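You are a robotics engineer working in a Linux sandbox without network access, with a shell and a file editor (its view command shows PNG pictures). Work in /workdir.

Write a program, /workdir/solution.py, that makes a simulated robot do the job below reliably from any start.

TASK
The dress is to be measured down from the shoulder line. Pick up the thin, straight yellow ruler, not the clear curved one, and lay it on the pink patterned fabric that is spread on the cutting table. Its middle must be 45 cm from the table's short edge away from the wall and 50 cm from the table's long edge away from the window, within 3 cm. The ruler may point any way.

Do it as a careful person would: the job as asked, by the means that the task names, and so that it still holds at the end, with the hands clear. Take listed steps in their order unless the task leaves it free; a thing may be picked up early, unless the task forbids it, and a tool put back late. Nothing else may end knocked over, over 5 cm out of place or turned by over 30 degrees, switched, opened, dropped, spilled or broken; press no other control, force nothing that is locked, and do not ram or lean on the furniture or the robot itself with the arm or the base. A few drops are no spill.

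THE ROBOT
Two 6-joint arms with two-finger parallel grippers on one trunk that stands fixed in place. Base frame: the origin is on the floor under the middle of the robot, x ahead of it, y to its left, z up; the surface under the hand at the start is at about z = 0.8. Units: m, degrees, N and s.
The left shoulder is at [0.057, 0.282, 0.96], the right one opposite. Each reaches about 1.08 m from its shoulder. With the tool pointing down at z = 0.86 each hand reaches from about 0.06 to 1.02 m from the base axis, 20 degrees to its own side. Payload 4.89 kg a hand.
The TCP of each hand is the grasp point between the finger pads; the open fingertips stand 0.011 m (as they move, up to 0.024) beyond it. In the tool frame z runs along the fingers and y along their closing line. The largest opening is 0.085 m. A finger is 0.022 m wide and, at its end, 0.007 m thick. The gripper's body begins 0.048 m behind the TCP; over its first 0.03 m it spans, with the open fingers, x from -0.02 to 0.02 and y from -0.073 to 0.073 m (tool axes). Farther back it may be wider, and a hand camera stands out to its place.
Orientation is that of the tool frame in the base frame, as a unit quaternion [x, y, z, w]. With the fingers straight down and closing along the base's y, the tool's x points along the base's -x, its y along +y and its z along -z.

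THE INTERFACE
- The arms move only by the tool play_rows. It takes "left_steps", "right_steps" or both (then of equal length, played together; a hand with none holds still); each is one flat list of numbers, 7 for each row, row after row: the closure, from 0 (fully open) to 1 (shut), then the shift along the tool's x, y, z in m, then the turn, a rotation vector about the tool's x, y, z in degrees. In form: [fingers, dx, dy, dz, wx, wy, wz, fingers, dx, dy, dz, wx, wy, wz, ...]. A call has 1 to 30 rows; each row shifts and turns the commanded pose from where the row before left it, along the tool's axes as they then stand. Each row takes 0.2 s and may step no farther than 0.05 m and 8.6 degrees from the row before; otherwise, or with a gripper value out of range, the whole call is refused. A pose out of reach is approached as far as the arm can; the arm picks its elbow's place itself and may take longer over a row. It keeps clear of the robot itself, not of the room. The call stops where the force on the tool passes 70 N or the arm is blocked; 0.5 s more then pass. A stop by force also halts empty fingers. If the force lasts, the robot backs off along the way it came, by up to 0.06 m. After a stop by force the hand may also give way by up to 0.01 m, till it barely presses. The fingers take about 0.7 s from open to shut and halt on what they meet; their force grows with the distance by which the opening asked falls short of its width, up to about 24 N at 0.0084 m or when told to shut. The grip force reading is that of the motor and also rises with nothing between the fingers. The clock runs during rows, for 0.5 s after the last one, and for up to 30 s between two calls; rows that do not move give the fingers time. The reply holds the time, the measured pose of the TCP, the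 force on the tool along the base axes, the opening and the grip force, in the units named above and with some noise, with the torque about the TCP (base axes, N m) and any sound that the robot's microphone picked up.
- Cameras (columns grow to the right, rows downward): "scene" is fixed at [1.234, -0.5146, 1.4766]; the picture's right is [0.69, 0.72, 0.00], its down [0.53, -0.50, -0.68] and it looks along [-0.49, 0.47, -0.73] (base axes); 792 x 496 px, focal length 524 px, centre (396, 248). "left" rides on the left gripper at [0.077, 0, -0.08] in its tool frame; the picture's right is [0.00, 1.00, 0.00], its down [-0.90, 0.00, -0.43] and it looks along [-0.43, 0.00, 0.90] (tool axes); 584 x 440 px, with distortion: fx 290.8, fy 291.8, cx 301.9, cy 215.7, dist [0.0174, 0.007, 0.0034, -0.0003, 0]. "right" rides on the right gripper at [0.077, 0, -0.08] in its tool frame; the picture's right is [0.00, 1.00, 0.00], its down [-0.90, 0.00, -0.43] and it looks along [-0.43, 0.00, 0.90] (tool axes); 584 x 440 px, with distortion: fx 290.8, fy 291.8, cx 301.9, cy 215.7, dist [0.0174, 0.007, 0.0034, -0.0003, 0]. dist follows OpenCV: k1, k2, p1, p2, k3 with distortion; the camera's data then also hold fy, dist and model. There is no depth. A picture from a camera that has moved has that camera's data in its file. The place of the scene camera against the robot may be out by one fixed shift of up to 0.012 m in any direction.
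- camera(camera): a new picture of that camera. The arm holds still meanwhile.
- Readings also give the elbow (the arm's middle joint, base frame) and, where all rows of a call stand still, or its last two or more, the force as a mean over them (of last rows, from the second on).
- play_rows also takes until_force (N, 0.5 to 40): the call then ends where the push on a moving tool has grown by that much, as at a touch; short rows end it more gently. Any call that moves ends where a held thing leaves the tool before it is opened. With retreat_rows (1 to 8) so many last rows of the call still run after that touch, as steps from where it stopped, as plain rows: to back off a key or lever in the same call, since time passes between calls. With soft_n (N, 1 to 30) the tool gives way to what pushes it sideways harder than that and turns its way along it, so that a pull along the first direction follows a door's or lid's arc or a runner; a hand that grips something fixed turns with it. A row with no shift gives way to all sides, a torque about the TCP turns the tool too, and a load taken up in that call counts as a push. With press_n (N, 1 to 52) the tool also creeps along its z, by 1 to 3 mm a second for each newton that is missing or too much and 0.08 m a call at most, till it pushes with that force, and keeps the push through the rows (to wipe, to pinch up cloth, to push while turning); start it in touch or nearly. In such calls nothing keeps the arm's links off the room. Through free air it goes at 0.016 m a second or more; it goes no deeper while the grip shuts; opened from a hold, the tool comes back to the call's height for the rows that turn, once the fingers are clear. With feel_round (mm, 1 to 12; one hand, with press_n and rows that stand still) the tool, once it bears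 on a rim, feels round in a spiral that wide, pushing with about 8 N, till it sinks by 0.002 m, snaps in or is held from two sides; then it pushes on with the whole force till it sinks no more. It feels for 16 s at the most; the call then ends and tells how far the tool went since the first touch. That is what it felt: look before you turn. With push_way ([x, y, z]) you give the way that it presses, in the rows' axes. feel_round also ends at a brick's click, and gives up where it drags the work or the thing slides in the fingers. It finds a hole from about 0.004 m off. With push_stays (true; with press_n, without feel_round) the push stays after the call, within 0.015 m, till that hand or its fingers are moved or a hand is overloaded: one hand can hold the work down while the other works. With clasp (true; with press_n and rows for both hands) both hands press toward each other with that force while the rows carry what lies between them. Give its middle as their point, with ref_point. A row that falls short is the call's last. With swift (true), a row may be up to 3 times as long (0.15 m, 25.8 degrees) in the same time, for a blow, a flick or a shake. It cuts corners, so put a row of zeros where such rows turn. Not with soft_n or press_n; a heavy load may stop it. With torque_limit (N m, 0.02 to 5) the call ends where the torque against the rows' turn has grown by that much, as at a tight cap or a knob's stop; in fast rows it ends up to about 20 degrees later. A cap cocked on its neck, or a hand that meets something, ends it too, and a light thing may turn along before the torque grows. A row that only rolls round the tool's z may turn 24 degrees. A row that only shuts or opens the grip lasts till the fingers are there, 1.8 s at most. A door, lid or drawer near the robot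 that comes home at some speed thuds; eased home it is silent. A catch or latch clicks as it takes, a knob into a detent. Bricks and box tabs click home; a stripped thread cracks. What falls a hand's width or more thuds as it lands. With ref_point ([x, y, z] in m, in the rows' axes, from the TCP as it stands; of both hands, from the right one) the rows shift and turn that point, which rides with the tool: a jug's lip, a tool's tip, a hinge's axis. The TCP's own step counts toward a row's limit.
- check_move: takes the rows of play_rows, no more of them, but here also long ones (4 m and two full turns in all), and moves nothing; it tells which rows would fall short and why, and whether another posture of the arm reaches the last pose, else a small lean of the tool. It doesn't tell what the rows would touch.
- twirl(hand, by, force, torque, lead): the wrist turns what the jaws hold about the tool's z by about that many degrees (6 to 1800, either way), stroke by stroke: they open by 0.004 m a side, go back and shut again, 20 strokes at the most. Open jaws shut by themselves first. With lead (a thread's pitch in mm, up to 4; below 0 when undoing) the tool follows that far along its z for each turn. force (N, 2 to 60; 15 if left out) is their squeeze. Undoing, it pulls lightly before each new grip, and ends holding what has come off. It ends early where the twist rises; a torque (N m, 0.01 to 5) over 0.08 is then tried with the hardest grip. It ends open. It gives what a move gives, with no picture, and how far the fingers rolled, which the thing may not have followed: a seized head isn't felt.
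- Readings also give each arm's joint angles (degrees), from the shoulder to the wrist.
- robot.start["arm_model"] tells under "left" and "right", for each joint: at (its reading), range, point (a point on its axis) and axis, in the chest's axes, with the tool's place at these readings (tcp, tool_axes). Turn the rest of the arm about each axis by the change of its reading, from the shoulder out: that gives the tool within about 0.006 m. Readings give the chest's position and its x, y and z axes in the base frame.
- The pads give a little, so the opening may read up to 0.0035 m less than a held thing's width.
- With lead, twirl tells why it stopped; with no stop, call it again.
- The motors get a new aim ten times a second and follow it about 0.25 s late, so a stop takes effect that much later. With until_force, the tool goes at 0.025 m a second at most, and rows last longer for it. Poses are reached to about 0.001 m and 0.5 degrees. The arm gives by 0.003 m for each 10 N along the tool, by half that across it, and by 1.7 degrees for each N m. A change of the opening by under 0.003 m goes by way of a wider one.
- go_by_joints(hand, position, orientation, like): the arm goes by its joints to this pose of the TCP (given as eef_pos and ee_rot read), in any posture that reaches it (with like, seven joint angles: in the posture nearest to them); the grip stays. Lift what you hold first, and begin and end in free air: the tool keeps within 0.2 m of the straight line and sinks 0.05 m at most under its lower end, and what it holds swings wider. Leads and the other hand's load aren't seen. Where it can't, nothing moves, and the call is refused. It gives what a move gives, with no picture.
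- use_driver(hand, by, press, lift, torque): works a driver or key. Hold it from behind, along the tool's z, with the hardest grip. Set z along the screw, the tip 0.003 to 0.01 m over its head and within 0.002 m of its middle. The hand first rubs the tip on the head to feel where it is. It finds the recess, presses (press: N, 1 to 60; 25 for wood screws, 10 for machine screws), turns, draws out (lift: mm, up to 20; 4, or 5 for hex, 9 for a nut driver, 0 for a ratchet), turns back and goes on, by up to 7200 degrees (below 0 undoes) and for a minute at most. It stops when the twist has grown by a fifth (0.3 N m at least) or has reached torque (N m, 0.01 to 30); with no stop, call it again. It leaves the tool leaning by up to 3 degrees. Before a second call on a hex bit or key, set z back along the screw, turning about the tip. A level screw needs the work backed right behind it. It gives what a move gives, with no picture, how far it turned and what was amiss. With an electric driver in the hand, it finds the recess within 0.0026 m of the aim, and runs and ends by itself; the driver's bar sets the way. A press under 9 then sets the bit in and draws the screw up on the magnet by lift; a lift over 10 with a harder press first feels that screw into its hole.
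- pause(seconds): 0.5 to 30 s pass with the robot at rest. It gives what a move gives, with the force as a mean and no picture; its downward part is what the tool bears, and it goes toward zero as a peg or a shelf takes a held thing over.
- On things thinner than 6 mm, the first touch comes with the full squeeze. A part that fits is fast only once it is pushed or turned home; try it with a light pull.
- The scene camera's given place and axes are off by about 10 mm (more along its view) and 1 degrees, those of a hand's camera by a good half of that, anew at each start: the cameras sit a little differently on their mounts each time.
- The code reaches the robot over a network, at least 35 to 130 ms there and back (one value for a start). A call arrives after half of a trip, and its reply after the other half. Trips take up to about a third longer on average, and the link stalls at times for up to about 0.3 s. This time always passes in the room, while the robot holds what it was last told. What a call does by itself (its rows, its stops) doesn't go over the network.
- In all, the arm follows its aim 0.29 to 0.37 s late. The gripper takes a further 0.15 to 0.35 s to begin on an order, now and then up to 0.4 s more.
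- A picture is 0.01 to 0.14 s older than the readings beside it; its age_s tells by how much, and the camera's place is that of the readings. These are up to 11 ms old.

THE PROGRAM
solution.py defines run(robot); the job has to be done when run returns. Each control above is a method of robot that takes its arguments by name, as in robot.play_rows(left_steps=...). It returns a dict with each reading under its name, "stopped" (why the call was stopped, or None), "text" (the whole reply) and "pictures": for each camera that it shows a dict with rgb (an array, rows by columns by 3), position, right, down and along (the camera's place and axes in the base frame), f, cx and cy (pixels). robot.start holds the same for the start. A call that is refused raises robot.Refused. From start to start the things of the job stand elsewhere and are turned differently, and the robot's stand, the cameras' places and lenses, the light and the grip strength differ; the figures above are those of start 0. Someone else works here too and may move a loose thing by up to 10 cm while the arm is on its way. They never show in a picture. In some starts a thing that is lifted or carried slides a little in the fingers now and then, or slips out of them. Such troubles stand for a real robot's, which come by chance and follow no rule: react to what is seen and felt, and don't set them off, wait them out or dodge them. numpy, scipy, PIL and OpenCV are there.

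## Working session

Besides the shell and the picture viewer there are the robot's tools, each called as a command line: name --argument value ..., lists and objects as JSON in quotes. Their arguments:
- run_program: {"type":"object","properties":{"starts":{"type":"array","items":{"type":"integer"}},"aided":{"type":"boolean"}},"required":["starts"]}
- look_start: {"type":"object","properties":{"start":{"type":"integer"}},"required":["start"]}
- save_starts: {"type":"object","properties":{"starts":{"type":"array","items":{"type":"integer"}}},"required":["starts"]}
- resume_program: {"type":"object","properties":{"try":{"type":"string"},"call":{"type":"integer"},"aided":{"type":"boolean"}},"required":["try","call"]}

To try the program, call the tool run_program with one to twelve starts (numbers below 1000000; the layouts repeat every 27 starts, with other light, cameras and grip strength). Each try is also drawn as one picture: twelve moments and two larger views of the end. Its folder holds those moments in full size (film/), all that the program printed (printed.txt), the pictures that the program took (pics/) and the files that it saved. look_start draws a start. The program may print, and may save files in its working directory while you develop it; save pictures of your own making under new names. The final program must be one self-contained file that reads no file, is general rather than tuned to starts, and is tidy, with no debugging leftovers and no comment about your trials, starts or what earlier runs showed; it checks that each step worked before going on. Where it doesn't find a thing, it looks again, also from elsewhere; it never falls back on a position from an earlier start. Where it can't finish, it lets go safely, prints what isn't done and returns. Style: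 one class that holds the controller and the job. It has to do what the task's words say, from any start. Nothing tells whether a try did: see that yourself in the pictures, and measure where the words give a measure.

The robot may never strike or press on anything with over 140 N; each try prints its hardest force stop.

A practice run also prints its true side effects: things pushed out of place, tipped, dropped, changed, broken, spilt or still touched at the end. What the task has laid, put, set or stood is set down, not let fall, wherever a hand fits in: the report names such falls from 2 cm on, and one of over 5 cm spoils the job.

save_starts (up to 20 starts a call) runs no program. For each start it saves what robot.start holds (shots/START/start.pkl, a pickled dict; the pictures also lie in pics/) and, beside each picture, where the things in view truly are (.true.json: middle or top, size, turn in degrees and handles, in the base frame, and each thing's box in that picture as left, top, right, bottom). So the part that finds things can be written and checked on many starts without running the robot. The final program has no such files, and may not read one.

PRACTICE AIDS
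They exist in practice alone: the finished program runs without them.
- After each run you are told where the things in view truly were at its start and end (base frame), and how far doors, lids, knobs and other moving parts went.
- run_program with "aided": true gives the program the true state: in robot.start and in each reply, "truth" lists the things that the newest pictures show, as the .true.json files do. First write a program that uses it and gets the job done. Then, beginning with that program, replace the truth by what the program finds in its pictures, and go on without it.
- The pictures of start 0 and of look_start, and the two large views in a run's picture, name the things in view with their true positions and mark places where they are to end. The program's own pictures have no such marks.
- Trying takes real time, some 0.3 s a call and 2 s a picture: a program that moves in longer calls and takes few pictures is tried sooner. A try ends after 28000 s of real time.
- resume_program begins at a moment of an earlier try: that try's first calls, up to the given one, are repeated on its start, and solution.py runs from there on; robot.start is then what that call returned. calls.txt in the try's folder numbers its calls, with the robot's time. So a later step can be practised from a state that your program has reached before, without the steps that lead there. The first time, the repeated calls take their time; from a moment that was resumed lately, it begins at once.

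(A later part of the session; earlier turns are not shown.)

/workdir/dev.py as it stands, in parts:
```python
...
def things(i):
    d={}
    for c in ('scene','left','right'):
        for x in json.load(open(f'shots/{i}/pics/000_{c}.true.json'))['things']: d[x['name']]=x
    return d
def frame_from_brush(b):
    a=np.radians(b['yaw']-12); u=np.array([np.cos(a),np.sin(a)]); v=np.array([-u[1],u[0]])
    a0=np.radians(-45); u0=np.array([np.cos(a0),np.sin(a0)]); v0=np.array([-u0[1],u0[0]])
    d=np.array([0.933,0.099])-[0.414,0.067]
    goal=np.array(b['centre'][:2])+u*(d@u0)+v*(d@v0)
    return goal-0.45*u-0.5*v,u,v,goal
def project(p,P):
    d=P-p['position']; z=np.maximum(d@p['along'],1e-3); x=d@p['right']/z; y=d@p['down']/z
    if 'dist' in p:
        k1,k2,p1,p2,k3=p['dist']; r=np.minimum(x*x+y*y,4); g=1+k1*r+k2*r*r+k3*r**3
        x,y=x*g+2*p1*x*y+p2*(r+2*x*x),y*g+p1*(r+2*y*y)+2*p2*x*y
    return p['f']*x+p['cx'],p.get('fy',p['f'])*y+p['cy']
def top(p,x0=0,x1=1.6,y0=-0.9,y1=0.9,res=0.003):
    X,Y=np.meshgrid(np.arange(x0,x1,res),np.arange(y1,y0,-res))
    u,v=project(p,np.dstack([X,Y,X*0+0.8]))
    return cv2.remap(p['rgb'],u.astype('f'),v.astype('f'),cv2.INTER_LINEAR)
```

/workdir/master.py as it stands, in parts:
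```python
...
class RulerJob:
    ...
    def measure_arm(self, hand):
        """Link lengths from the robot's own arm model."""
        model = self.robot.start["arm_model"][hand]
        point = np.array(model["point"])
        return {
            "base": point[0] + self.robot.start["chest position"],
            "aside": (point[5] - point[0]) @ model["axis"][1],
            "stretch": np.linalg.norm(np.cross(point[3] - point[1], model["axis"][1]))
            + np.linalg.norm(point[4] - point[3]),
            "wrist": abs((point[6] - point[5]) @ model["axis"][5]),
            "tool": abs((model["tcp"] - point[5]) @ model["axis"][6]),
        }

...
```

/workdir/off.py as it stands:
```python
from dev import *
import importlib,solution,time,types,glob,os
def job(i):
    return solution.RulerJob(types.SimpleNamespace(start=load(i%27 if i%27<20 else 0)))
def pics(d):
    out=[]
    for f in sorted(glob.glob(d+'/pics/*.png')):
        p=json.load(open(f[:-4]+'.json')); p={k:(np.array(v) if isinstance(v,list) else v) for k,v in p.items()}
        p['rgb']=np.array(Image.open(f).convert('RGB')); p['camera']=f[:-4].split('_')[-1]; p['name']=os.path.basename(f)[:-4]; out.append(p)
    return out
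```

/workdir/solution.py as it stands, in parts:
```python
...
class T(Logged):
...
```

run_program --starts '[13,19,7,5,9]' --aided true

```text
start 13: the program ran to its end; ended at 243 s after 168 calls; force stops 0; side effects: none; picture: runs/006_start13/film.png
truly, at the start (base frame, m): ruler middle [0.776, 0.001, 0.801], turned -45.0 degrees; curved ruler middle [0.696, 0.308, 0.801], turned -52.0 degrees; clothes brush middle [0.414, 0.067, 0.816], turned -33.0 degrees
truly, at the end (base frame, m): ruler middle [0.764, -0.042, 0.801], turned -45.0 degrees; clothes brush middle [0.414, 0.067, 0.816], turned -33.0 degrees; curved ruler middle [0.696, 0.308, 0.801], turned -52.0 degrees
15 0 False 29.4 0.0002 1,-32,t0
15 0.0305 True 14.2 0.0339 3,1,t0 2,1,t0 2,1,t0 2,1,t0 2,0,t0 2,1,t0 1,1,t0 True
0 0 True 37.2 0.0341 4,0,t0 4,0,t0 4,1,t0 4,1,t0 4,0,t0 4,1,t0 4,0,t0 True
0 0.0305 True 17.4 0.034 2,1,t0 1,-35,t0 -20,-34,t0 -21,-34,t0 -21,-34,t0 -1,-37,t0 43,-34,t0 True
15 0 True 37.4 0.0341 2,1,t0 3,1,t0 2,0,t0 -3,-34,t0 LOST
15 0.0305 True 14.2 0.0342 0,0,t0 -0,0,t1 0,1,t0 0,1,t1 0,1,t0 -0,1,t0 0,-35,t0 True
0 0 True 37.1 0.034 2,0,t0 2,1,t1 1,1,t0 2,1,t0 2,1,t0 1,0,t0 2,1,t0 True
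0 0.0305 True 14.4 0.0341 1,0,t0 1,0,t0 0,0,t0 0,1,t0 0,1,t0 1,1,t0 1,0,t0 True

start 19: the program ran to its end; ended at 243 s after 155 calls; force stops 0; side effects: none; picture: runs/006_start19/film.png
truly, at the start (base frame, m): ruler middle [0.675, 0.028, 0.801], turned -45.0 degrees; cutting table top [1.143, 0.037, 0.8], turned -45.0 degrees; curved ruler middle [0.732, 0.415, 0.801], turned -52.0 degrees; clothes brush middle [0.378, 0.103, 0.816], turned -33.0 degrees
truly, at the end (base frame, m): ruler middle [0.746, -0.028, 0.801], turned -40.0 degrees; clothes brush middle [0.378, 0.103, 0.816], turned -33.0 degrees
15 0 False 0.0 0.0544 -13,-9,t0
15 0.0305 True 11.7 0.0341 2,1,t0 3,1,t0 3,1,t0 3,0,t0 2,1,t0 3,1,t0 2,1,t0 True
0 0 True 28.9 0.0341 2,1,t0 1,1,t0 -14,-39,t0 LOST
0 0.0305 True 11.2 0.0343 1,1,t0 2,1,t0 2,1,t0 1,0,t0 1,-39,t0 44,-39,t0 88,-38,t0 True
15 0 True 29.5 0.0339 4,0,t1 3,0,t1 4,0,t1 4,1,t1 3,0,t1 3,1,t1 3,0,t1 True
15 0.0305 True 11.2 0.0343 2,1,t0 2,1,t0 2,1,t0 2,1,t0 2,0,t1 2,1,t0 2,1,t0 True
0 0 True 29.0 0.0341 2,1,t0 2,1,t0 2,0,t0 1,0,t0 1,1,t0 2,1,t0 27,-40,t0 LOST
0 0.0305 True 0.0 0.031 3,-35,t0 -16,-39,t0 -57,-38,t0 -81,-38,t0 -57,-38,t0 -15,-39,t0 26,-39,t0 True

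start 7: the program ran to its end; ended at 282 s after 174 calls; force stops 0; side effects: none; picture: runs/006_start7/film.png
truly, at the start (base frame, m): ruler middle [0.757, 0.078, 0.801], turned -45.0 degrees; curved ruler middle [0.643, 0.326, 0.801], turned -52.0 degrees; clothes brush middle [0.378, 0.103, 0.816], turned -33.0 degrees
truly, at the end (base frame, m): ruler middle [0.73, -0.006, 0.801], turned -45.0 degrees; cutting table top [1.143, 0.037, 0.8], turned -45.0 degrees; clothes brush middle [0.378, 0.103, 0.816], turned -33.0 degrees; curved ruler middle [0.643, 0.326, 0.801], turned -52.0 degrees
15 0 True 36.6 0.0342 1,0,t0 1,-0,t0 1,0,t1 2,-0,t1 1,-0,t1 1,1,t0 1,-0,t1 True
15 0.0305 True 10.6 0.0342 0,1,t0 0,1,t0 1,0,t0 1,1,t0 1,0,t1 1,1,t0 0,1,t0 True
0 0 True 36.7 0.0339 1,0,t0 1,1,t0 1,1,t0 1,0,t1 1,0,t0 1,1,t0 1,0,t0 True
0 0.0305 True 13.3 0.0339 -0,1,t0 0,1,t1 -0,1,t0 -0,1,t0 0,1,t0 -0,1,t0 1,1,t1 True
15 0 True 36.9 0.0339 1,1,t0 1,1,t0 2,1,t0 1,1,t0 1,1,t0 2,1,t0 1,1,t0 True
15 0.0305 True 0.1 0.0306 2,-35,t0 -41,-38,t0 -79,-39,t0 -113,-39,t0 -80,-37,t0 -40,-39,t0 3,-39,t0 True
0 0 True 37.3 0.0339 1,0,t0 1,0,t0 1,0,t0 1,0,t0 6,-39,t0 LOST
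0 0.0305 True 11.7 0.0336 1,1,t0 0,1,t0 0,1,t0 -0,1,t0 0,1,t0 1,1,t0 1,0,t0 True

start 5: the program ran to its end; ended at 264 s after 163 calls; force stops 0; side effects: none; picture: runs/006_start5/film.png
truly, at the start (base frame, m): ruler middle [0.786, 0.042, 0.801], turned -45.0 degrees; clothes brush middle [0.449, 0.103, 0.816], turned -33.0 degrees; curved ruler middle [0.808, 0.42, 0.801], turned -52.0 degrees
truly, at the end (base frame, m): ruler middle [0.799, -0.007, 0.801], turned -45.0 degrees; clothes brush middle [0.449, 0.103, 0.816], turned -33.0 degrees
15 0 True 40.6 0.034 3,0,t0 3,1,t0 3,0,t0 3,0,t0 3,1,t0 3,1,t0 3,0,t0 True
15 0.0305 True 15.5 0.034 3,1,t0 -32,-38,t0 -71,-37,t0 -106,-39,t0 -74,-38,t0 -31,-39,t0 9,-38,t0 True
0 0 False 28.4 0.0002 3,-35,t0
0 0.0305 True 15.8 0.0338 2,0,t0 3,0,t0 2,1,t1 3,1,t1 3,1,t1 3,1,t1 10,-38,t0 True
15 0 True 40.5 0.0342 1,0,t0 1,0,t0 0,-37,t0 LOST
15 0.0305 True 15.5 0.0343 2,1,t0 2,0,t0 2,1,t0 2,1,t0 2,1,t0 2,1,t1 2,1,t0 True
0 0 True 40.9 0.034 2,1,t0 2,0,t0 2,1,t1 2,1,t1 2,0,t1 2,1,t0 2,0,t1 True
0 0.0305 True 15.1 0.0339 3,1,t0 3,1,t0 2,1,t0 2,1,t1 3,1,t1 3,1,t0 2,0,t0 True

start 9: the program ran to its end; ended at 242 s after 165 calls; force stops 0; side effects: none; picture: runs/006_start9/film.png
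truly, at the start (base frame, m): ruler middle [0.812, 0.0, 0.801], turned -45.0 degrees; cutting table top [1.179, 0.002, 0.8], turned -45.0 degrees; curved ruler middle [0.715, 0.327, 0.801], turned -52.0 degrees; clothes brush middle [0.414, 0.067, 0.816], turned -33.0 degrees
truly, at the end (base frame, m): ruler middle [0.763, -0.041, 0.801], turned -45.0 degrees; clothes brush middle [0.414, 0.067, 0.816], turned -33.0 degrees; curved ruler middle [0.715, 0.327, 0.801], turned -52.0 degrees
15 0 True 40.6 0.0341 -2,1,t0 -3,1,t0 -2,1,t0 -3,0,t0 -1,1,t0 -1,1,t0 -2,0,t0 True
15 0.0305 False 0.1 0.0543 31,-6,t0
0 0 True 40.3 0.0339 0,0,t0 0,1,t0 1,0,t0 -0,1,t1 0,1,t1 0,1,t0 0,1,t0 True
0 0.0305 True 19.0 0.0339 -2,1,t0 -3,1,t0 -2,1,t0 -3,1,t1 -3,1,t1 -2,0,t0 -2,0,t0 True
15 0 True 36.0 0.0341 1,1,t0 0,1,t1 0,0,t1 1,1,t0 0,1,t0 0,1,t0 0,1,t1 True
15 0.0305 True 19.3 0.0341 -1,1,t0 1,1,t1 -0,0,t0 1,1,t0 0,1,t0 0,1,t0 -0,1,t0 True
0 0 True 41.0 0.034 -1,0,t0 -1,1,t0 -1,1,t0 -1,1,t0 -1,1,t0 -1,1,t0 -1,1,t0 True
0 0.0305 True 19.5 0.0341 -4,1,t0 -4,1,t0 -4,0,t0 -4,1,t0 -4,1,t1 -4,0,t0 -4,1,t0 True
```

```bash
cd /workdir; grep -E 'see' runs/005_start13/log.txt | tail -7;  grep -E 'see' runs/005_start19/log.txt | tail -3; grep -E 'see' runs/005_start7/log.txt | tail -8; grep see runs/006_start19/log.txt | head -5;  grep see runs/006_start9/log.txt | sed -n 4,9p; python3 - <<'E'
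from off import *
ims=[]
for d,n in (('005_start13',3),('005_start19',1),('005_start7',4)):
    P=[p for p in pics('runs/'+d) if p['position'][2]<0.95][-n:]
    if d=='005_start7': P=P[:2]
    for p in P:
        im=cv2.resize(p['rgb'],None,fx=.7,fy=.7); cv2.putText(im,f"{d} {p['name']} z{p['position'][2]:.3f}",(5,18),0,.5,(0,255,0),1); ims.append(im)
Image.fromarray(np.vstack([np.hstack(ims[k:k+3]) for k in range(0,6,3)])).save('pics/f.png')
E
```

```text
171.3 see left [0.9133 0.1921] -147.3 0.310
175.7 see left None
179.9 see left [0.9132 0.1933] -147.2 0.310
184.0 see left None
188.1 see left [0.9134 0.1931] -147.2 0.310
192.5 see left None
197.2 see left [0.9133 0.193 ] -147.1 0.310
245.3 see left [0.6668 0.0305] 140.1 0.305
249.4 see left [ 1.4031 -0.4322] 145.2 0.315
253.7 see left [0.6661 0.031 ] 140.0 0.305
169.2 see left [0.7659 0.0933] 132.3 0.298
185.3 see left [0.7879 0.1077] 137.3 0.310
189.8 see left [0.7821 0.1129] 137.2 0.292
193.1 see left [ 1.4215 -0.4551] 141.3 0.296
197.4 see left [0.7875 0.1076] 137.3 0.312
202.0 see left [0.7866 0.1087] 137.2 0.310
205.1 see left [0.7848 0.1104] 137.0 0.303
227.2 see left [0.7884 0.1071] 137.2 0.311
15.1 see scene [0.6787 0.0278] 134.9 0.310
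23.1 see left [0.672  0.0288] 134.9 0.306
27.5 see left [0.6886 0.0836] 136.7 0.118
31.7 see left [0.6973 0.0749] 136.1 0.305
36.1 see left [0.7205 0.0538] 136.2 0.240
29.9 see left [ 0.8404 -0.0281] 135.1 0.237
52.9 see left [ 0.7644 -0.0426] 135.0 0.308
57.1 see left [ 0.8316 -0.0518] 134.9 0.268
61.3 see left [ 0.8157 -0.0366] 135.0 0.309
65.7 see left [ 0.8386 -0.0588] 135.1 0.233
69.4 see left [ 0.8322 -0.0523] 135.1 0.208
```

View /workdir/pics/f.png

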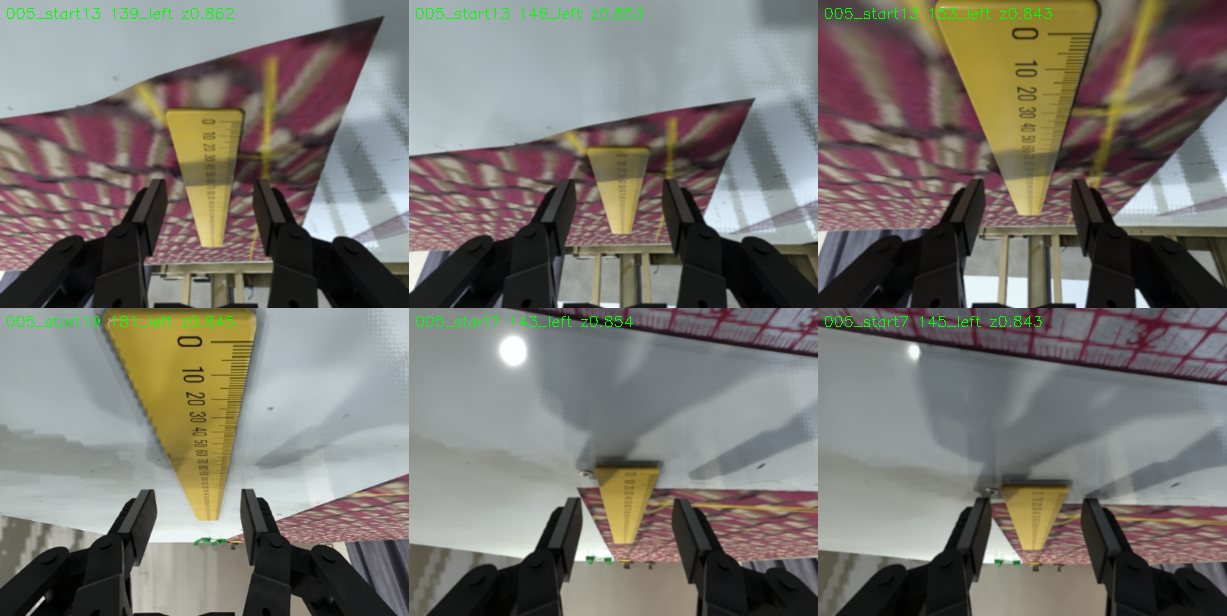

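```bash
cd /workdir; cp master.py master_v1.py; cat > master.py <<'E'
"""Lay the straight yellow ruler on the fabric, at a place measured from two edges of the table."""
import itertools

import cv2
import numpy as np
from scipy.optimize import least_squares
from scipy.spatial.transform import Rotation


class RulerJob:
    """Controller and job. Lengths are in m, angles in degrees, places in the base frame.

    A pose is (position, axes) of the tool. A step that cannot go on raises RuntimeError.
    """

    FROM_SHORT_EDGE = 0.45
    FROM_LONG_EDGE = 0.50
    TOLERANCE = 0.03
    GOOD_ENOUGH = 0.012     # leaves the rest of the tolerance for errors of measurement
    ATTEMPTS = 12

    RULER_LENGTH = 0.312
    RULER_WIDTH = 0.034
    RULER_THICKNESS = 0.003
    SATURATIONS = (0.48, 0.36, 0.25)    # the lower ones take in parts that glare has paled
    NOMINAL_TABLE_Z = 0.8

    SIDE = {"left": 1, "right": -1}
    OTHER = {"left": "right", "right": "left"}
    CAMERAS = ("left", "right", "scene")
    FULL_GAP = 0.085
    READY_GAP = 0.054
    TIP_CORNER = np.array([0.011, 0.0, 0.0225])     # lowest point of a leaning finger, tool frame
    TOUCH_FORCE = 3.0
    GUARD_FORCE = 8.0

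    # Heights of the fingertips over the table.
    HOVER = 0.07
    CARRY = 0.038
    NEAR = 0.012
    BELOW = -0.015

    # Poses of the left hand as x, y, height over the table, heading, lean; the right mirrors them.
    PARK = (0.48, 0.42, 0.32, 0, 0)
    SURVEYS = (
        ((0.50, 0.25, 0.37, 0, 0), (0.70, 0.28, 0.32, -140, 0), (0.55, 0.24, 0.35, -70, 0),
         (0.65, 0.25, 0.35, 0, -20), (0.62, 0.25, 0.32, 60, 15)),
        ((0.72, 0.22, 0.28, 130, 0), (0.50, 0.35, 0.36, 45, 15), (0.60, 0.40, 0.36, -30, 10),
         (0.55, 0.24, 0.38, -100, 0), (0.60, 0.30, 0.30, 10, 15)),
    )

    def __init__(self, robot):
        self.robot = robot
        self.state = robot.start
        self.gap = {hand: self.FULL_GAP for hand in self.SIDE}
        self.arm = {hand: self.measure_arm(hand) for hand in self.SIDE}
        self.hand = None
        self.mount = {camera: np.zeros(6) for camera in self.CAMERAS}
        self.white = {camera: np.ones(3) for camera in self.CAMERAS}
        self.table_z = self.NOMINAL_TABLE_Z
        self.corner = None
        self.fabric = None
        self.goal = None
        self.failed_grips = []

    # ------------------------------------------------------------------ geometry

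    @staticmethod
    def unit(heading):
        return np.array([np.cos(np.radians(heading)), np.sin(np.radians(heading))])

    @staticmethod
    def heading_of(vector):
        return np.degrees(np.arctan2(vector[1], vector[0]))

    @staticmethod
    def wrap(angle, period=360):
        return (angle + period / 2) % period - period / 2

    @staticmethod
    def tool_axes(heading, lean):
        """Fingers down, tipped toward the heading by lean, closing level and across the heading."""
        c, s = np.cos(np.radians(heading)), np.sin(np.radians(heading))
        cl, sl = np.cos(np.radians(lean)), np.sin(np.radians(lean))
        return np.array([[-c * cl, -s, c * sl], [-s * cl, c, s * sl], [-sl, 0.0, -cl]])

    def grid(self, middle, heading, along, across):
        """Table points round a middle: rows run along the heading, columns across it."""
        return (middle + along[:, None, None] * self.unit(heading)
                + across[None, :, None] * self.unit(heading + 90))

    def work_area(self, cell):
        return self.grid(np.zeros(2), 0, np.arange(0.2, 1.45, cell), np.arange(-0.8, 0.8, cell))

    def side_pose(self, hand, spec):
        x, y, height, heading, lean = spec
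        side = self.SIDE[hand]
        return np.array([x, side * y, self.table_z + height]), self.tool_axes(side * heading, lean)

    def grip_pose(self, grip, height):
        """The pose for a grip (spot, heading, lean), with the fingertips so high over the spot."""
        spot, heading, lean = grip
        axes = self.tool_axes(heading, lean)
        return np.append(spot, self.table_z + height) - axes @ self.TIP_CORNER, axes

    def measure_arm(self, hand):
        """Link lengths from the robot's own arm model."""
        model = self.robot.start["arm_model"][hand]
        point, axis = np.array(model["point"]), np.array(model["axis"])
        upper_arm = np.linalg.norm(np.cross(point[3] - point[1], axis[1]))
        return {
            "base": point[0] + self.robot.start["chest position"],
            "aside": (point[5] - point[0]) @ axis[1],
            "stretch": upper_arm + np.linalg.norm(point[4] - point[3]),
            "wrist": abs((point[6] - point[5]) @ axis[5]),
            "tool": abs((model["tcp"] - point[5]) @ axis[6]),
        }

    def reaches(self, hand, pose):
        """Whether the arm takes this pose with a bent elbow and the wrist well inside its range."""
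        arm, (position, axes) = self.arm[hand], pose
        wrist = position - arm["tool"] * axes[:, 2] - arm["base"]
        radius = np.hypot(wrist[0], wrist[1])
        if radius < 0.3:
            return False
        swing = np.arctan2(wrist[1], wrist[0]) - np.arcsin(arm["aside"] / radius)
        link = np.cross(axes[:, 2], [-np.sin(swing), np.cos(swing), 0.0])
        link /= np.linalg.norm(link)
        bent = np.linalg.norm(wrist - arm["wrist"] * link) < arm["stretch"] - 0.012
        return bent and -axes[:, 0] @ link > np.cos(np.radians(125))

    # ------------------------------------------------------------------ motion

    def pose(self, hand):
        return (np.array(self.state[hand + "_eef_pos"]),
                Rotation.from_quat(self.state[hand + "_ee_rot"]).as_matrix())

    def tip_height(self, hand):
        position, axes = self.pose(hand)
        return (position + axes @ self.TIP_CORNER)[2] - self.table_z

    def at_height(self, hand, height):
        """The hand's present pose, moved straight up or down to that height of the fingertips."""
        position, axes = self.pose(hand)
        return position + [0, 0, height - self.tip_height(hand)], axes

    def play(self, steps, **options):
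        """Play six-number steps for each hand with its present grip; returns why it stopped."""
        rows = {}
        for hand, hand_steps in steps.items():
            closure = 1 - self.gap[hand] / self.FULL_GAP
            rows[hand + "_steps"] = [float(x) for step in hand_steps for x in (closure, *step)]
        self.state = self.robot.play_rows(**rows, **options)
        return self.state["stopped"]

    def move(self, targets, step=0.03, turn=7.5, **options):
        """Move hands in straight lines to their poses; returns why it stopped early, or None."""
        legs, count = {}, 1
        for hand, (position, axes) in targets.items():
            here, now = self.pose(hand)
            shift = now.T @ (position - here)
            twist = Rotation.from_matrix(now.T @ axes).as_rotvec(degrees=True)
            legs[hand] = shift, twist
            count = max(count, np.linalg.norm(shift) / step, np.linalg.norm(twist) / turn)
        count = int(np.ceil(count))
        for first in range(0, count, 30):
            shares = np.arange(first, min(first + 30, count)) / count
            steps = {}
            for hand, (shift, twist) in legs.items():
                undo = Rotation.from_rotvec(-np.outer(shares, twist), degrees=True)
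                steps[hand] = [np.append(part, twist) / count for part in undo.apply(shift)]
            stopped = self.play(steps, **options)
            if stopped:
                return stopped
        return None

    def arrived(self, hand, pose):
        here, now = self.pose(hand)
        angle = np.degrees(Rotation.from_matrix(now.T @ pose[1]).magnitude())
        return np.linalg.norm(here - pose[0]) < 0.008 and angle < 3

    def travel(self, targets):
        """A move through free air, which has to arrive."""
        for _ in range(3):
            stopped = self.move(targets)
            if stopped:
                raise RuntimeError(f"a move ended early ({stopped})")
            if all(self.arrived(hand, pose) for hand, pose in targets.items()):
                return
        raise RuntimeError("an arm did not reach its pose")

    def pose_both(self, spec):
        self.hand = None
        self.travel({hand: self.side_pose(hand, spec) for hand in self.SIDE})

    def use_hand(self, hand):
        """Make this the working hand, with the other one out of its way."""
        if hand != self.hand:
            other = self.OTHER[hand]
            self.travel({other: self.side_pose(other, self.PARK)})
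            self.hand = hand

    def set_gap(self, hand, gap):
        self.gap[hand] = gap
        self.play({hand: np.zeros((6, 6))})

    def holding(self, hand):
        return abs(self.state[hand + "_finger_gap"] - self.RULER_WIDTH) < 0.006

    def rise(self, hand, height):
        if self.tip_height(hand) < height:
            self.move({hand: self.at_height(hand, height)}, step=0.012)

    def lower(self, hand, grip):
        """Come down to just over the table; true if the hand got there and met nothing."""
        pose = self.grip_pose(grip, self.NEAR)
        stopped = self.move({hand: pose}, step=0.005, until_force=self.GUARD_FORCE)
        return not stopped and self.arrived(hand, pose)

    def touch_down(self, hand, pose):
        """Sink slowly toward a pose below the table; true if the fingertips came to rest on it."""
        stopped = self.move({hand: pose}, step=0.001, until_force=self.TOUCH_FORCE)
        return bool(stopped) and self.tip_height(hand) < self.NEAR - 0.002

    # ------------------------------------------------------------------ cameras

    def picture(self, camera):
        return dict(self.robot.camera(camera=camera)["pictures"][camera], camera=camera)

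    def camera_pose(self, picture, mount=None):
        """Place and axes of a picture's camera, corrected for how it sits on its mount."""
        mount = self.mount[picture["camera"]] if mount is None else mount
        axes = np.column_stack([picture["right"], picture["down"], picture["along"]])
        return (picture["position"] + axes @ mount[:3],
                axes @ Rotation.from_rotvec(mount[3:], degrees=True).as_matrix())

    @staticmethod
    def lens(picture):
        matrix = np.array([[picture["f"], 0, picture["cx"]],
                           [0, picture.get("fy", picture["f"]), picture["cy"]], [0, 0, 1.0]])
        return matrix, np.array(picture.get("dist", np.zeros(5)), float)

    def rays(self, picture, pixels):
        """Unit directions of pixels in the camera's own frame."""
        if len(pixels) == 0:
            return np.zeros((0, 3))
        flat = cv2.undistortPoints(np.array(pixels, float).reshape(-1, 1, 2), *self.lens(picture))
        rays = np.column_stack([flat[:, 0], np.ones(len(flat))])
        return rays / np.linalg.norm(rays, axis=1, keepdims=True)

    def on_plane(self, picture, rays):
        """Where rays meet the table's plane; those that miss it end far away."""
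        place, axes = self.camera_pose(picture)
        rays = rays @ axes.T
        return place[:2] + rays[:, :2] * (place[2] - self.table_z) / np.maximum(-rays[:, 2:], 1e-3)

    def colours_at(self, picture, points, height=0.0):
        """The picture's colours (0 to 1) on a grid of table points; black where it has none."""
        place, axes = self.camera_pose(picture)
        matrix, (k1, k2, p1, p2, k3) = self.lens(picture)
        local = (points - place[:2]) @ axes[:2] + (self.table_z + height - place[2]) * axes[2]
        depth = np.maximum(local[..., 2], 1e-3)
        x, y = np.clip(local[..., 0] / depth, -2, 2), np.clip(local[..., 1] / depth, -2, 2)
        r2 = x * x + y * y
        radial = 1 + r2 * (k1 + r2 * (k2 + r2 * k3))
        column = matrix[0, 0] * (x * radial + 2 * p1 * x * y + p2 * (r2 + 2 * x * x)) + matrix[0, 2]
        row = matrix[1, 1] * (y * radial + p1 * (r2 + 2 * y * y) + 2 * p2 * x * y) + matrix[1, 2]
        column[r2 > 3] = -10
        image = picture["rgb"] / (255 * self.white[picture["camera"]])
        return cv2.remap(*(a.astype(np.float32) for a in (image, column, row)), cv2.INTER_LINEAR)

    @staticmethod
    def pink(colours):
        hue, saturation, value = cv2.split(cv2.cvtColor(colours, cv2.COLOR_RGB2HSV))
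        return ((hue > 315) | (hue < 5)) & (saturation > 0.35) & (value > 0.15)

    @staticmethod
    def yellow(colours, least_saturation):
        hue, saturation, value = cv2.split(cv2.cvtColor(colours, cv2.COLOR_RGB2HSV))
        return (hue > 37) & (hue < 65) & (saturation > least_saturation) & (value > 0.14)

    # ------------------------------------------------------------------ the table

    def brightness_steps(self, picture):
        """Points where a pale surface borders something darker.

        Returns their rays, and the rays of points a little farther along each border, which
        runs with the pale side on its left as seen from above.
        """
        smooth = cv2.GaussianBlur(picture["rgb"].astype(np.float32), (0, 0), 1.5)
        pale = smooth.min(axis=2)
        borders = cv2.Canny(pale.astype(np.uint8), 15, 35, L2gradient=True)
        rows, columns = np.array(np.nonzero(borders[8:-8, 8:-8])) + 8
        slope = np.column_stack([cv2.GaussianBlur(part, (0, 0), 2)[rows, columns]
                                 for part in np.gradient(pale)[::-1]])
        slope /= np.linalg.norm(slope, axis=1, keepdims=True) + 1e-9
        pixels = np.column_stack([columns, rows])
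        inside, outside = (smooth[tuple(np.rint(pixels + k * slope).astype(int).T[::-1])]
                           for k in (5, -5))
        keep = ((inside.min(axis=1) > 1.3 * outside.min(axis=1) + 5)
                & (inside.min(axis=1) > np.maximum(0.7 * inside.max(axis=1), 50)))
        onward = pixels + slope[:, ::-1] * [-1, 1]
        return self.rays(picture, pixels[keep]), self.rays(picture, onward[keep])

    def steps_on_plane(self, picture):
        """Places of a picture's brightness steps and the headings toward their pale side."""
        if "steps" not in picture:
            picture["steps"] = self.brightness_steps(picture)
        points, onward = (self.on_plane(picture, rays) for rays in picture["steps"])
        return points, self.heading_of((onward - points).T) + 90

    def from_edges(self, corner, points):
        """How far points lie inside edges 0 and 1 of a corner.

        A corner is (heading, a, b): edge 0 holds the points p with p . unit(heading) = a,
        edge 1 those with p . unit(heading + 90) = b.
        """
        return points @ np.array([self.unit(corner[0]), self.unit(corner[0] + 90)]).T - corner[1:]

    def outline_fabric(self, pictures):
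        """The outline of the largest pink area, or None."""
        area = self.work_area(0.004)
        seen = sum(self.pink(self.colours_at(picture, area)) for picture in pictures) >= 2
        mask = cv2.morphologyEx(seen.astype(np.uint8), cv2.MORPH_CLOSE, np.ones((5, 5), np.uint8))
        body = cv2.morphologyEx(mask, cv2.MORPH_OPEN, np.ones((15, 15), np.uint8))
        count, labels, stats, _ = cv2.connectedComponentsWithStats(body)
        if count < 2:
            return None
        points = area[labels == 1 + np.argmax(stats[1:, cv2.CC_STAT_AREA])]
        return cv2.convexHull(points.astype(np.float32))[:, 0]

    def inside_fabric(self, point):
        """Distance from the fabric's border; negative outside."""
        return cv2.pointPolygonTest(self.fabric, (float(point[0]), float(point[1])), True)

    def guess_corner(self, pictures, inner_point):
        """Vote for two edges at right angles that are near the robot and have a point inside.

        The robot stands on the free side of the table, so these are the edges away from the wall
        and away from the window.
        """
        points, inward = map(np.concatenate, zip(*map(self.steps_on_plane, pictures)))
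        bins = np.arange(-0.9, 0.9, 0.005)
        votes, offsets = np.zeros(360), np.zeros(360)
        for heading in range(360):
            facing = points[np.abs(self.wrap(inward - heading)) < 6]
            counts = np.histogram(facing @ self.unit(heading), bins)[0]
            counts = np.convolve(counts, np.ones(5), "same")
            counts[bins[1:] > inner_point @ self.unit(heading)] = 0
            votes[heading], offsets[heading] = counts.max(), bins[counts.argmax()] + 0.0025
        first = int(np.argmax(votes * np.roll(votes, -90)))
        second = (first + 90) % 360
        if min(votes[first], votes[second]) < 150:
            return None
        return np.array([first, offsets[first], offsets[second]])

    def on_edge(self, picture, corner, edge, gate):
        """The brightness steps on an edge: their rays and their distances from the corner."""
        points, inward = self.steps_on_plane(picture)
        inside = self.from_edges(corner, points)
        chosen = ((np.abs(inside[:, edge]) < gate) & (inside[:, 1 - edge] > 0)
                  & (np.abs(self.wrap(inward - corner[0] - 90 * edge)) < 10))
        return picture["steps"][0][chosen], inside[chosen, 1 - edge]

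    def fit_corner(self, pictures, corner, gate):
        """Fit the corner, the table's height and the camera mounts so that all pictures agree.

        Returns the corner and the typical misfit in pixels.
        """
        sightings = []
        for picture, edge in itertools.product(pictures, (0, 1)):
            rays = self.on_edge(picture, corner, edge, gate)[0]
            if len(rays) >= 40:
                sightings.append((picture, edge, rays[::4]))
        if min(sum(edge == k for _, edge, _ in sightings) for k in (0, 1)) < 3:
            return corner, np.inf
        mount_errors = np.outer([0.6, 0.6, 1.2], [0.01, 0.01, 0.01, 1, 1, 1])

        def unpack(x):
            return (corner + x[:3] * [1, 0.01, 0.01], self.NOMINAL_TABLE_Z + 0.002 * x[3],
                    dict(zip(self.CAMERAS, x[4:].reshape(3, 6) * mount_errors)))

        def misfits(x):
            trial, table_z, mounts = unpack(x)
            parts = []
            for picture, edge, rays in sightings:
                place, axes = self.camera_pose(picture, mounts[picture["camera"]])
                normal = np.append(self.unit(trial[0] + 90 * edge) * (place[2] - table_z),
                                   -self.from_edges(trial, place[:2])[edge])
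                parts.append(picture["f"] * rays @ (axes.T @ normal) / np.linalg.norm(normal))
            return np.concatenate(parts)

        def residuals(x):
            pixels = misfits(x)
            return np.append(0.7 * pixels / (1 + pixels ** 2) ** 0.25, x[3:])

        best = least_squares(residuals, np.zeros(22), max_nfev=25).x
        fitted, self.table_z, self.mount = unpack(best)
        return fitted, np.median(np.abs(misfits(best)))

    def edge_length(self, pictures, corner, edge):
        """How much of an edge the pictures show."""
        seen = np.concatenate([self.on_edge(p, corner, edge, 0.006)[1] for p in pictures])
        return 0.05 * np.count_nonzero(np.histogram(seen, np.arange(0, 3, 0.05))[0] >= 3)

    def measure_goal(self, pictures):
        """Work out the ruler's place from the table's edges; true if sound and on the fabric."""
        self.mount = {camera: np.zeros(6) for camera in self.CAMERAS}
        self.table_z = self.NOMINAL_TABLE_Z
        fabric = self.outline_fabric(pictures)
        corner = None if fabric is None else self.guess_corner(pictures, fabric.mean(axis=0))
        if corner is None:
            return False
        for gate in (0.04, 0.012, 0.005):
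            corner, misfit = self.fit_corner(pictures, corner, gate)
        lengths = [self.edge_length(pictures, corner, edge) for edge in (0, 1)]
        if misfit > 1.0 or max(lengths) < 1.15 * min(lengths):
            return False
        distances = np.full(2, self.FROM_SHORT_EDGE)
        distances[np.argmax(lengths)] = self.FROM_LONG_EDGE
        a, b = corner[1:] + distances
        self.corner = corner
        self.goal = a * self.unit(corner[0]) + b * self.unit(corner[0] + 90)
        self.fabric = self.outline_fabric(pictures)
        return self.fabric is not None and self.inside_fabric(self.goal) > 0

    def balance_colours(self, pictures):
        """Take each camera's colour cast from the bare, white table top."""
        area = self.work_area(0.02)
        on_table = (self.from_edges(self.corner, area) > 0.02).all(axis=2)
        bare = np.array([[point for point in area[on_table] if self.inside_fabric(point) < -0.02]])
        for camera in self.CAMERAS:
            colours = np.vstack([self.colours_at(picture, bare)[0]
                                 for picture in pictures if picture["camera"] == camera])
            colours = colours[(colours.min(axis=1) > 0.25) & (colours.max(axis=1) < 0.98)]
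            if len(colours) > 100:
                self.white[camera] = np.median(colours / colours.mean(axis=1)[:, None], axis=0)

    def survey(self):
        """Look round with both hands till the goal is measured; returns the pictures."""
        pictures = [dict(self.robot.start["pictures"][c], camera=c) for c in self.CAMERAS]
        for poses in self.SURVEYS:
            for spec in poses:
                self.pose_both(spec)
                pictures += [self.picture(hand) for hand in self.SIDE]
            if self.measure_goal(pictures):
                self.balance_colours(pictures)
                return pictures
        raise RuntimeError("the table's edges and the fabric could not be measured")

    # ------------------------------------------------------------------ the ruler

    def length_error(self, strip):
        return abs(strip["length"] - self.RULER_LENGTH)

    def best_strip(self, strips):
        return min(filter(None, strips), key=self.length_error, default=None)

    def trace_strip(self, picture, middle, heading):
        """Fit a yellow strip of the ruler's width near a guess: its middle, heading and length."""
        along, across = np.arange(-0.34, 0.34, 0.001), np.linspace(-0.035, 0.035, 141)
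        points = self.grid(middle, heading, along, across)
        colours = cv2.blur(self.colours_at(picture, points, self.RULER_THICKNESS), (1, 5))
        strips = []
        for saturation in self.SATURATIONS:
            mask = self.yellow(colours, saturation).astype(np.uint8)
            mask = cv2.morphologyEx(mask, cv2.MORPH_CLOSE, np.ones((5, 9), np.uint8))
            mask = cv2.morphologyEx(mask, cv2.MORPH_OPEN, np.ones((25, 41), np.uint8))
            widths = mask.sum(axis=1) * (across[1] - across[0])
            clean = np.abs(widths - self.RULER_WIDTH) < 0.007
            if clean.sum() < 60:
                continue
            centres = mask[clean] @ across / mask[clean].sum(axis=1)
            slope, aside = np.polyfit(along[clean], centres, 1)
            first, last = along[widths > 0][[0, -1]]
            crooked = np.std(centres - slope * along[clean]) > 0.002
            if crooked or last - first > self.RULER_LENGTH + 0.05:
                continue
            ahead = (first + last) / 2
            shift = ahead * self.unit(heading) + (aside + slope * ahead) * self.unit(heading + 90)
            strips.append({"middle": middle + shift, "length": last - first,
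                           "heading": heading + np.degrees(np.arctan(slope))})
        return self.best_strip(strips)

    def see_ruler(self, picture):
        """The ruler, or as much of it as the picture shows; None if there is none."""
        cell = 0.003
        area = self.work_area(cell)
        place = self.camera_pose(picture)[0]
        steep = np.linalg.norm(area - place[:2], axis=2) < 2.5 * (place[2] - self.table_z)
        on_table = (self.from_edges(self.corner, area) > 0).all(axis=2)
        colours = self.colours_at(picture, area, self.RULER_THICKNESS)
        mask = self.yellow(colours, self.SATURATIONS[1]) & steep & on_table
        mask = cv2.morphologyEx(cv2.medianBlur(mask.astype(np.uint8), 5), cv2.MORPH_OPEN,
                                cv2.getStructuringElement(cv2.MORPH_ELLIPSE, (7, 7)))
        count, labels, stats, _ = cv2.connectedComponentsWithStats(mask)
        strips = []
        for label in range(1, count):
            if stats[label, cv2.CC_STAT_AREA] * cell ** 2 < 0.05 * self.RULER_WIDTH:
                continue
            points = area[labels == label]
            heading = self.heading_of(np.linalg.eigh(np.cov(points.T))[1][:, 1])
            strip = self.trace_strip(picture, points.mean(axis=0), heading)
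            strips.append(strip and self.trace_strip(picture, strip["middle"], strip["heading"]))
        return self.best_strip(strips)

    def look_at(self, hand, spot, swing, height):
        """Picture a spot from above, with the fingers out of the way; None if out of reach."""
        heading = self.heading_of(spot - self.arm[hand]["base"][:2]) + swing
        for lean in range(10, 36, 5):
            back = height * np.tan(np.radians(lean + 12))
            pose = (np.append(spot - back * self.unit(heading), self.table_z + height),
                    self.tool_axes(heading, lean))
            if self.reaches(hand, pose):
                self.use_hand(hand)
                self.gap[hand] = self.FULL_GAP
                self.travel({hand: pose})
                return self.picture(hand)
        return None

    def search_ruler(self):
        """Draw both hands back and sweep the table with all cameras for a glimpse of the ruler."""
        for spec in (self.PARK, *itertools.chain(*self.SURVEYS)):
            self.pose_both(spec)
            strip = self.best_strip(self.see_ruler(self.picture(c)) for c in self.CAMERAS)
            if strip:
                self.pose_both(self.PARK)
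                return strip
        raise RuntimeError("the yellow ruler was not found")

    def locate_ruler(self, hand, spot):
        """Measure the whole ruler from close by, from other places if part of it is hidden."""
        for slack in (0.01, 0.02, 0.03):
            for swing, height in ((0, 0.30), (-25, 0.34), (25, 0.26)):
                picture = self.look_at(hand, spot, swing, height)
                strip = picture and self.see_ruler(picture)
                if strip and self.length_error(strip) < slack:
                    return strip
                strip = strip or self.see_ruler(self.picture("scene")) or self.search_ruler()
                spot = strip["middle"]
            hand = self.OTHER[hand]
        raise RuntimeError("the yellow ruler could not be seen whole")

    def still_there(self, hand, ruler):
        """Whether the hand's camera shows the ruler where the hand is going for it."""
        strip = self.trace_strip(self.picture(hand), ruler["middle"], ruler["heading"])
        if not strip:
            return False
        shift = ruler["middle"] - strip["middle"]
        return (abs(shift @ self.unit(strip["heading"] + 90)) < 0.007
                and abs(shift @ self.unit(strip["heading"])) < self.length_error(strip) / 2 + 0.02
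                and abs(self.wrap(strip["heading"] - ruler["heading"], 180)) < 5)

    # ------------------------------------------------------------------ planning

    def spot_cost(self, spot, heading):
        """What speaks against gripping here: the fabric's border between the fingers, or a miss."""
        corners = self.grid(spot, heading, np.array([-0.016, 0.016]), np.array([-0.038, 0.038]))
        depths = [self.inside_fabric(point) for point in corners.reshape(-1, 2)]
        misses = sum(np.linalg.norm(spot - failed) < 0.02 for failed in self.failed_grips)
        return 3 * (min(depths) < 0.004 and max(depths) > -0.004) + 2 * misses

    def can_grip(self, hand, grip):
        return all(self.reaches(hand, self.grip_pose(grip, height)) for height in (self.HOVER, 0))

    def way_to(self, hand, grip, offset, target):
        """The grip that has the ruler's middle on the target after the least turn, or None.

        The ruler's middle lies offset ahead of the fingers.
        """
        spot, heading, lean = grip
        for turn in sorted(range(-140, 141, 10), key=abs):
            end = target - offset * self.unit(heading + turn)
            if all(self.can_grip(hand, (spot + share * (end - spot), heading + share * turn, lean))
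                   for share in (1, 0.75, 0.5, 0.25)):
                return end, heading + turn, lean
        return None

    def plan(self, ruler):
        """The hand, and the most upright and central grip, that reach both ruler and goal.

        Leaning the tool along the ruler and gripping short of its middle both add reach. If that
        is not enough, the ruler is laid nearer to the robot first, to be taken anew from there.
        """
        choices = []
        for flip, offset in itertools.product((0, 180), np.linspace(-0.135, 0.135, 19)):
            heading = ruler["heading"] + flip
            spot = ruler["middle"] - offset * self.unit(heading)
            spot_cost = self.spot_cost(spot, heading) + (offset / 0.045) ** 2
            for hand, lean, short in itertools.product(self.SIDE, range(5, 36, 5), (0, 0.08, 0.16)):
                cost = spot_cost + (lean / 22) ** 4 + 100 * short + 0.2 * (hand != self.hand)
                choices.append((cost, hand, (spot, heading, lean), offset, short))
        for _, hand, grip, offset, short in sorted(choices, key=lambda choice: choice[0]):
            target = self.goal * (1 - short / np.linalg.norm(self.goal))
            end = self.can_grip(hand, grip) and self.way_to(hand, grip, offset, target)
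            if end:
                return hand, grip, end
        raise RuntimeError("the ruler or its place is out of reach")

    # ------------------------------------------------------------------ the job

    def take_hold(self, hand, ruler, grip):
        """Set the fingertips on the table either side of the ruler and shut them; true if held."""
        self.use_hand(hand)
        self.gap[hand] = self.READY_GAP
        self.travel({hand: self.grip_pose(grip, self.HOVER)})
        if (self.lower(hand, grip) and self.still_there(hand, ruler)
                and self.touch_down(hand, self.grip_pose(grip, self.BELOW))
                and self.still_there(hand, ruler)):
            self.set_gap(hand, 0.0)
        return self.holding(hand)

    def carry(self, hand, end):
        """Lift the ruler, take it low over the table and set it down; true if held throughout."""
        self.rise(hand, self.CARRY)
        if not (self.holding(hand) and self.tip_height(hand) > self.NEAR):
            return False
        stopped = self.move({hand: self.grip_pose(end, self.CARRY)}, step=0.015, turn=4.0)
        return (not stopped and self.holding(hand)
                and self.lower(hand, end) and self.holding(hand)
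                and self.touch_down(hand, self.grip_pose(end, self.BELOW)) and self.holding(hand))

    def release(self, hand):
        """Open the fingers a little and lift them clear."""
        if self.gap[hand] < self.READY_GAP:
            self.set_gap(hand, self.READY_GAP)
            if self.holding(hand):
                self.set_gap(hand, self.FULL_GAP)
        self.rise(hand, self.HOVER)

    def let_go_safely(self, hand):
        """Set down whatever is still between the fingers, right where it is, and release it."""
        pinching = self.state[hand + "_finger_gap"] > self.RULER_THICKNESS / 2
        if self.gap[hand] == 0 and pinching:
            self.touch_down(hand, self.at_height(hand, self.BELOW))
        self.release(hand)

    def move_ruler(self, ruler):
        """One attempt; returns whether the ruler was set down as planned, and where it now lies."""
        hand, grip, end = self.plan(ruler)
        if not self.take_hold(hand, ruler, grip):
            print("The fingers did not get the ruler; looking for it again.")
            self.failed_grips.append(grip[0])
        elif self.carry(hand, end):
            self.release(hand)
            return True, self.locate_ruler(hand, self.goal)
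        elif self.holding(hand):
            print("The hand did not get through with the ruler; setting it down to start anew.")
        else:
            print("The ruler slipped out of the fingers; looking for it again.")
        self.let_go_safely(hand)
        return False, self.locate_ruler(hand, self.pose(hand)[0][:2])

    def lay_ruler(self):
        """Move the ruler till it is seen at the goal; returns how far off its middle is."""
        pictures = self.survey() + [self.picture("scene")]
        glimpse = next(filter(None, map(self.see_ruler, reversed(pictures))), None)
        spot = (glimpse or self.search_ruler())["middle"]
        nearest = min(self.SIDE, key=lambda hand: np.linalg.norm(spot - self.arm[hand]["base"][:2]))
        ruler = self.locate_ruler(nearest, spot)
        for _ in range(self.ATTEMPTS):
            laid, ruler = self.move_ruler(ruler)
            miss = np.linalg.norm(ruler["middle"] - self.goal)
            if laid and miss < self.GOOD_ENOUGH:
                break
        if miss > self.TOLERANCE:
            raise RuntimeError(f"its middle is still {100 * miss:.1f} cm off")
        return miss

    def run(self):
        try:
            miss = self.lay_ruler()
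            print(f"Done: the ruler lies on the fabric, {100 * miss:.1f} cm from its place.")
        except (RuntimeError, self.robot.Refused) as reason:
            print(f"Not done: the ruler is not confirmed at its place on the fabric; {reason}.")
            for hand in self.SIDE:
                self.let_go_safely(hand)


def run(robot):
    RulerJob(robot).run()
E
cp master.py solution.py; awk 'length>100' master.py
cat > ev.py <<'E'
from off import *
import sys
for d in sorted(sum([glob.glob(f'runs/{k}_start*') for k in sys.argv[1:]],[])):
    i=int(d.split('start')[1]); P=pics(d)
    if len(P)<13 or i%27>=20: continue
    j=job(i); th=things(i%27); c,u,v,g=frame_from_brush(th['clothes brush']); r=np.array(th['ruler']['centre'][:2])
    ok=j.measure_goal(P[:13]); j.balance_colours(P[:13]); e=(j.goal-g)*1000
    fb=[j.inside_fabric(c+a*u+0.39*v)*1000 for a in (0.3,0.5,0.8)]
    S=[j.see_ruler(p) for p in P[:15]]; full=[np.linalg.norm(s['middle']-r)*1000 for s in S if s and j.length_error(s)<.01]
    wrong=sum(1 for s in S if s and abs((s['middle']-r)@v)>.01)
    hi=[j.see_ruler(p) for p in P[14:] if p['camera']!='scene' and p['position'][2]>1]
    print(d[5:],ok,'du %.1f dv %.1f z %.4f'%(e@u,e@v,j.table_z),'fab',np.round(fb),'seen',sum(map(bool,S)),'full',len(full),'max %.1f'%max(full),'wrong',wrong,[s and int(s['length']*1000) for s in hi])
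E
python3 ev.py 004 005 006
```

```text
004_start0 False du 2.4 dv 0.1 z 0.7982 fab [-167. -214. -430.] seen 12 full 7 max 2.7 wrong 0 [312, 311]
004_start1 False du 2.3 dv -0.7 z 0.7982 fab [ -67. -129. -383.] seen 12 full 7 max 10.7 wrong 0 [312, 310]
004_start11 False du 3.9 dv -0.2 z 0.7972 fab [-126.   -8.  -85.] seen 9 full 5 max 21.4 wrong 2 [312, 312, 312]
004_start2 True du 2.7 dv 0.2 z 0.7996 fab [ -35.  -38. -258.] seen 12 full 5 max 3.3 wrong 1 [310, 310]
004_start3 True du 4.5 dv 0.8 z 0.7989 fab [-52. -21. -18.] seen 14 full 11 max 4.5 wrong 0 [312, 310, 312, 311]
004_start4 False du 2.0 dv -1.1 z 0.7982 fab [-161.  -44. -258.] seen 9 full 2 max 3.8 wrong 0 [311, 312]
004_start5 False du 1.1 dv -0.7 z 0.7980 fab [ -68. -130. -354.] seen 12 full 8 max 7.9 wrong 0 [311, 312]
004_start6 False du 2.3 dv -0.2 z 0.7961 fab [ -71. -129. -383.] seen 15 full 8 max 689.9 wrong 3 [312, 312, 311, 311]
005_start13 False du 1.5 dv 0.6 z 0.7977 fab [ -71. -126. -377.] seen 13 full 10 max 5.2 wrong 0 [310, 311, 311, 310, 311, 312, 309, 308, 308, 308]
005_start19 False du 3.1 dv -0.4 z 0.8000 fab [-167. -214. -430.] seen 13 full 10 max 3.3 wrong 0 [311, 311, 311, 311, 311, 310, 310, 310, 310, 310]
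005_start7 True du 2.6 dv 0.6 z 0.7991 fab [ -39.  -38. -258.] seen 14 full 7 max 3.6 wrong 0 [312, 312, 312, 311, 311, 312, 311, 311, 312, 311]
006_start13 False du 1.4 dv 0.4 z 0.7966 fab [ -71. -130. -379.] seen 13 full 10 max 5.1 wrong 0 [311, 310, 311, 310, 311, 310, 310, 311, 311]
006_start19 False du 3.2 dv -0.4 z 0.7996 fab [-167. -214. -430.] seen 13 full 10 max 3.6 wrong 0 [310, 310, 310, 311, 310, 310, 310, 310, 310]
006_start5 True du 0.9 dv -0.7 z 0.7992 fab [ -68.  -45. -291.] seen 12 full 8 max 7.7 wrong 0 [311, 311, 311, 312, 312, 311, 312, 312, 312]
006_start7 True du 2.8 dv 0.6 z 0.7996 fab [ -39.  -38. -258.] seen 14 full 7 max 3.0 wrong 0 [312, 312, 312, 312, 312, 312, 312, 312, 312]
006_start9 False du 3.2 dv 0.2 z 0.7982 fab [-119.  -38. -258.] seen 13 full 9 max 4.3 wrong 0 [311, 312, 312, 312, 311, 312, 311, 312, 311]
```

```bash
cd /workdir; python3 - <<'E'
from off import *
ims=[];ms=[]
for i in (6,11,2,0):
    P=pics(f'runs/004_start{i}'); j=job(i); th=things(i); c,u,v,g=frame_from_brush(th['clothes brush']); r=np.array(th['ruler']['centre'][:2])
    j.measure_goal(P[:13]); a=j.work_area(.004); cnt=sum(j.pink(j.colours_at(p,a)) for p in P[:13]); ms.append(np.dstack([(cnt>=1)*255,(cnt>=2)*255,(cnt>=3)*255]).astype('uint8'))
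    j.balance_colours(P[:13]); print(i,{k:w.round(2) for k,w in j.white.items()})
    for p in P[:15]:
        s=j.see_ruler(p)
        if s and (abs((s['middle']-r)@v)>.01):
            print(i,p['name'],s); im=p['rgb'].copy()
            q=[project(p,np.append(s['middle']+k*s['length']/2*j.unit(s['heading']),.8)) for k in (-1,1)]
            cv2.line(im,*[tuple(map(int,x)) for x in q],(0,255,0),1); ims.append(cv2.resize(im,(400,300)))
Image.fromarray(np.vstack([np.hstack(ms),np.hstack((ims*4)[:3]+ims[-1:])])).save('pics/f.png')
E
```

```text
6 {'left': array([1.  , 1.03, 0.97], dtype=float32), 'right': array([1.03, 1.02, 0.94], dtype=float32), 'scene': array([0.98, 1.03, 0.99], dtype=float32)}
6 000_scene {'middle': array([ 0.7970417 , -0.01920933]), 'length': np.float64(0.20200000000000018), 'heading': np.float64(134.74616753695568)}
6 016_left {'middle': array([1.31883308, 0.40984174]), 'length': np.float64(0.3170000000000003), 'heading': np.float64(152.5170064627449)}
6 018_scene {'middle': array([ 0.79723503, -0.01937854]), 'length': np.float64(0.20300000000000018), 'heading': np.float64(134.78521638065263)}
11 {'left': array([0.99, 1.01, 1.  ], dtype=float32), 'right': array([1.02, 1.01, 0.97], dtype=float32), 'scene': array([0.98, 1.01, 1.  ], dtype=float32)}
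11 000_scene {'middle': array([ 0.99338064, -0.20694131]), 'length': np.float64(0.3160000000000003), 'heading': np.float64(135.4651821987611)}
11 018_scene {'middle': array([ 0.99338782, -0.20693401]), 'length': np.float64(0.3160000000000003), 'heading': np.float64(135.47209445042057)}
2 {'left': array([1.04, 0.99, 0.97], dtype=float32), 'right': array([1.02, 1.01, 0.97], dtype=float32), 'scene': array([1., 1., 1.], dtype=float32)}
2 002_left {'middle': array([1.22025541, 0.57795101]), 'length': np.float64(0.06900000000000006), 'heading': np.float64(141.47053592125891)}
0 {'left': array([0.97, 1.02, 1.01], dtype=float32), 'right': array([0.99, 1.02, 0.99], dtype=float32), 'scene': array([1.02, 1.01, 0.97], dtype=float32)}
```

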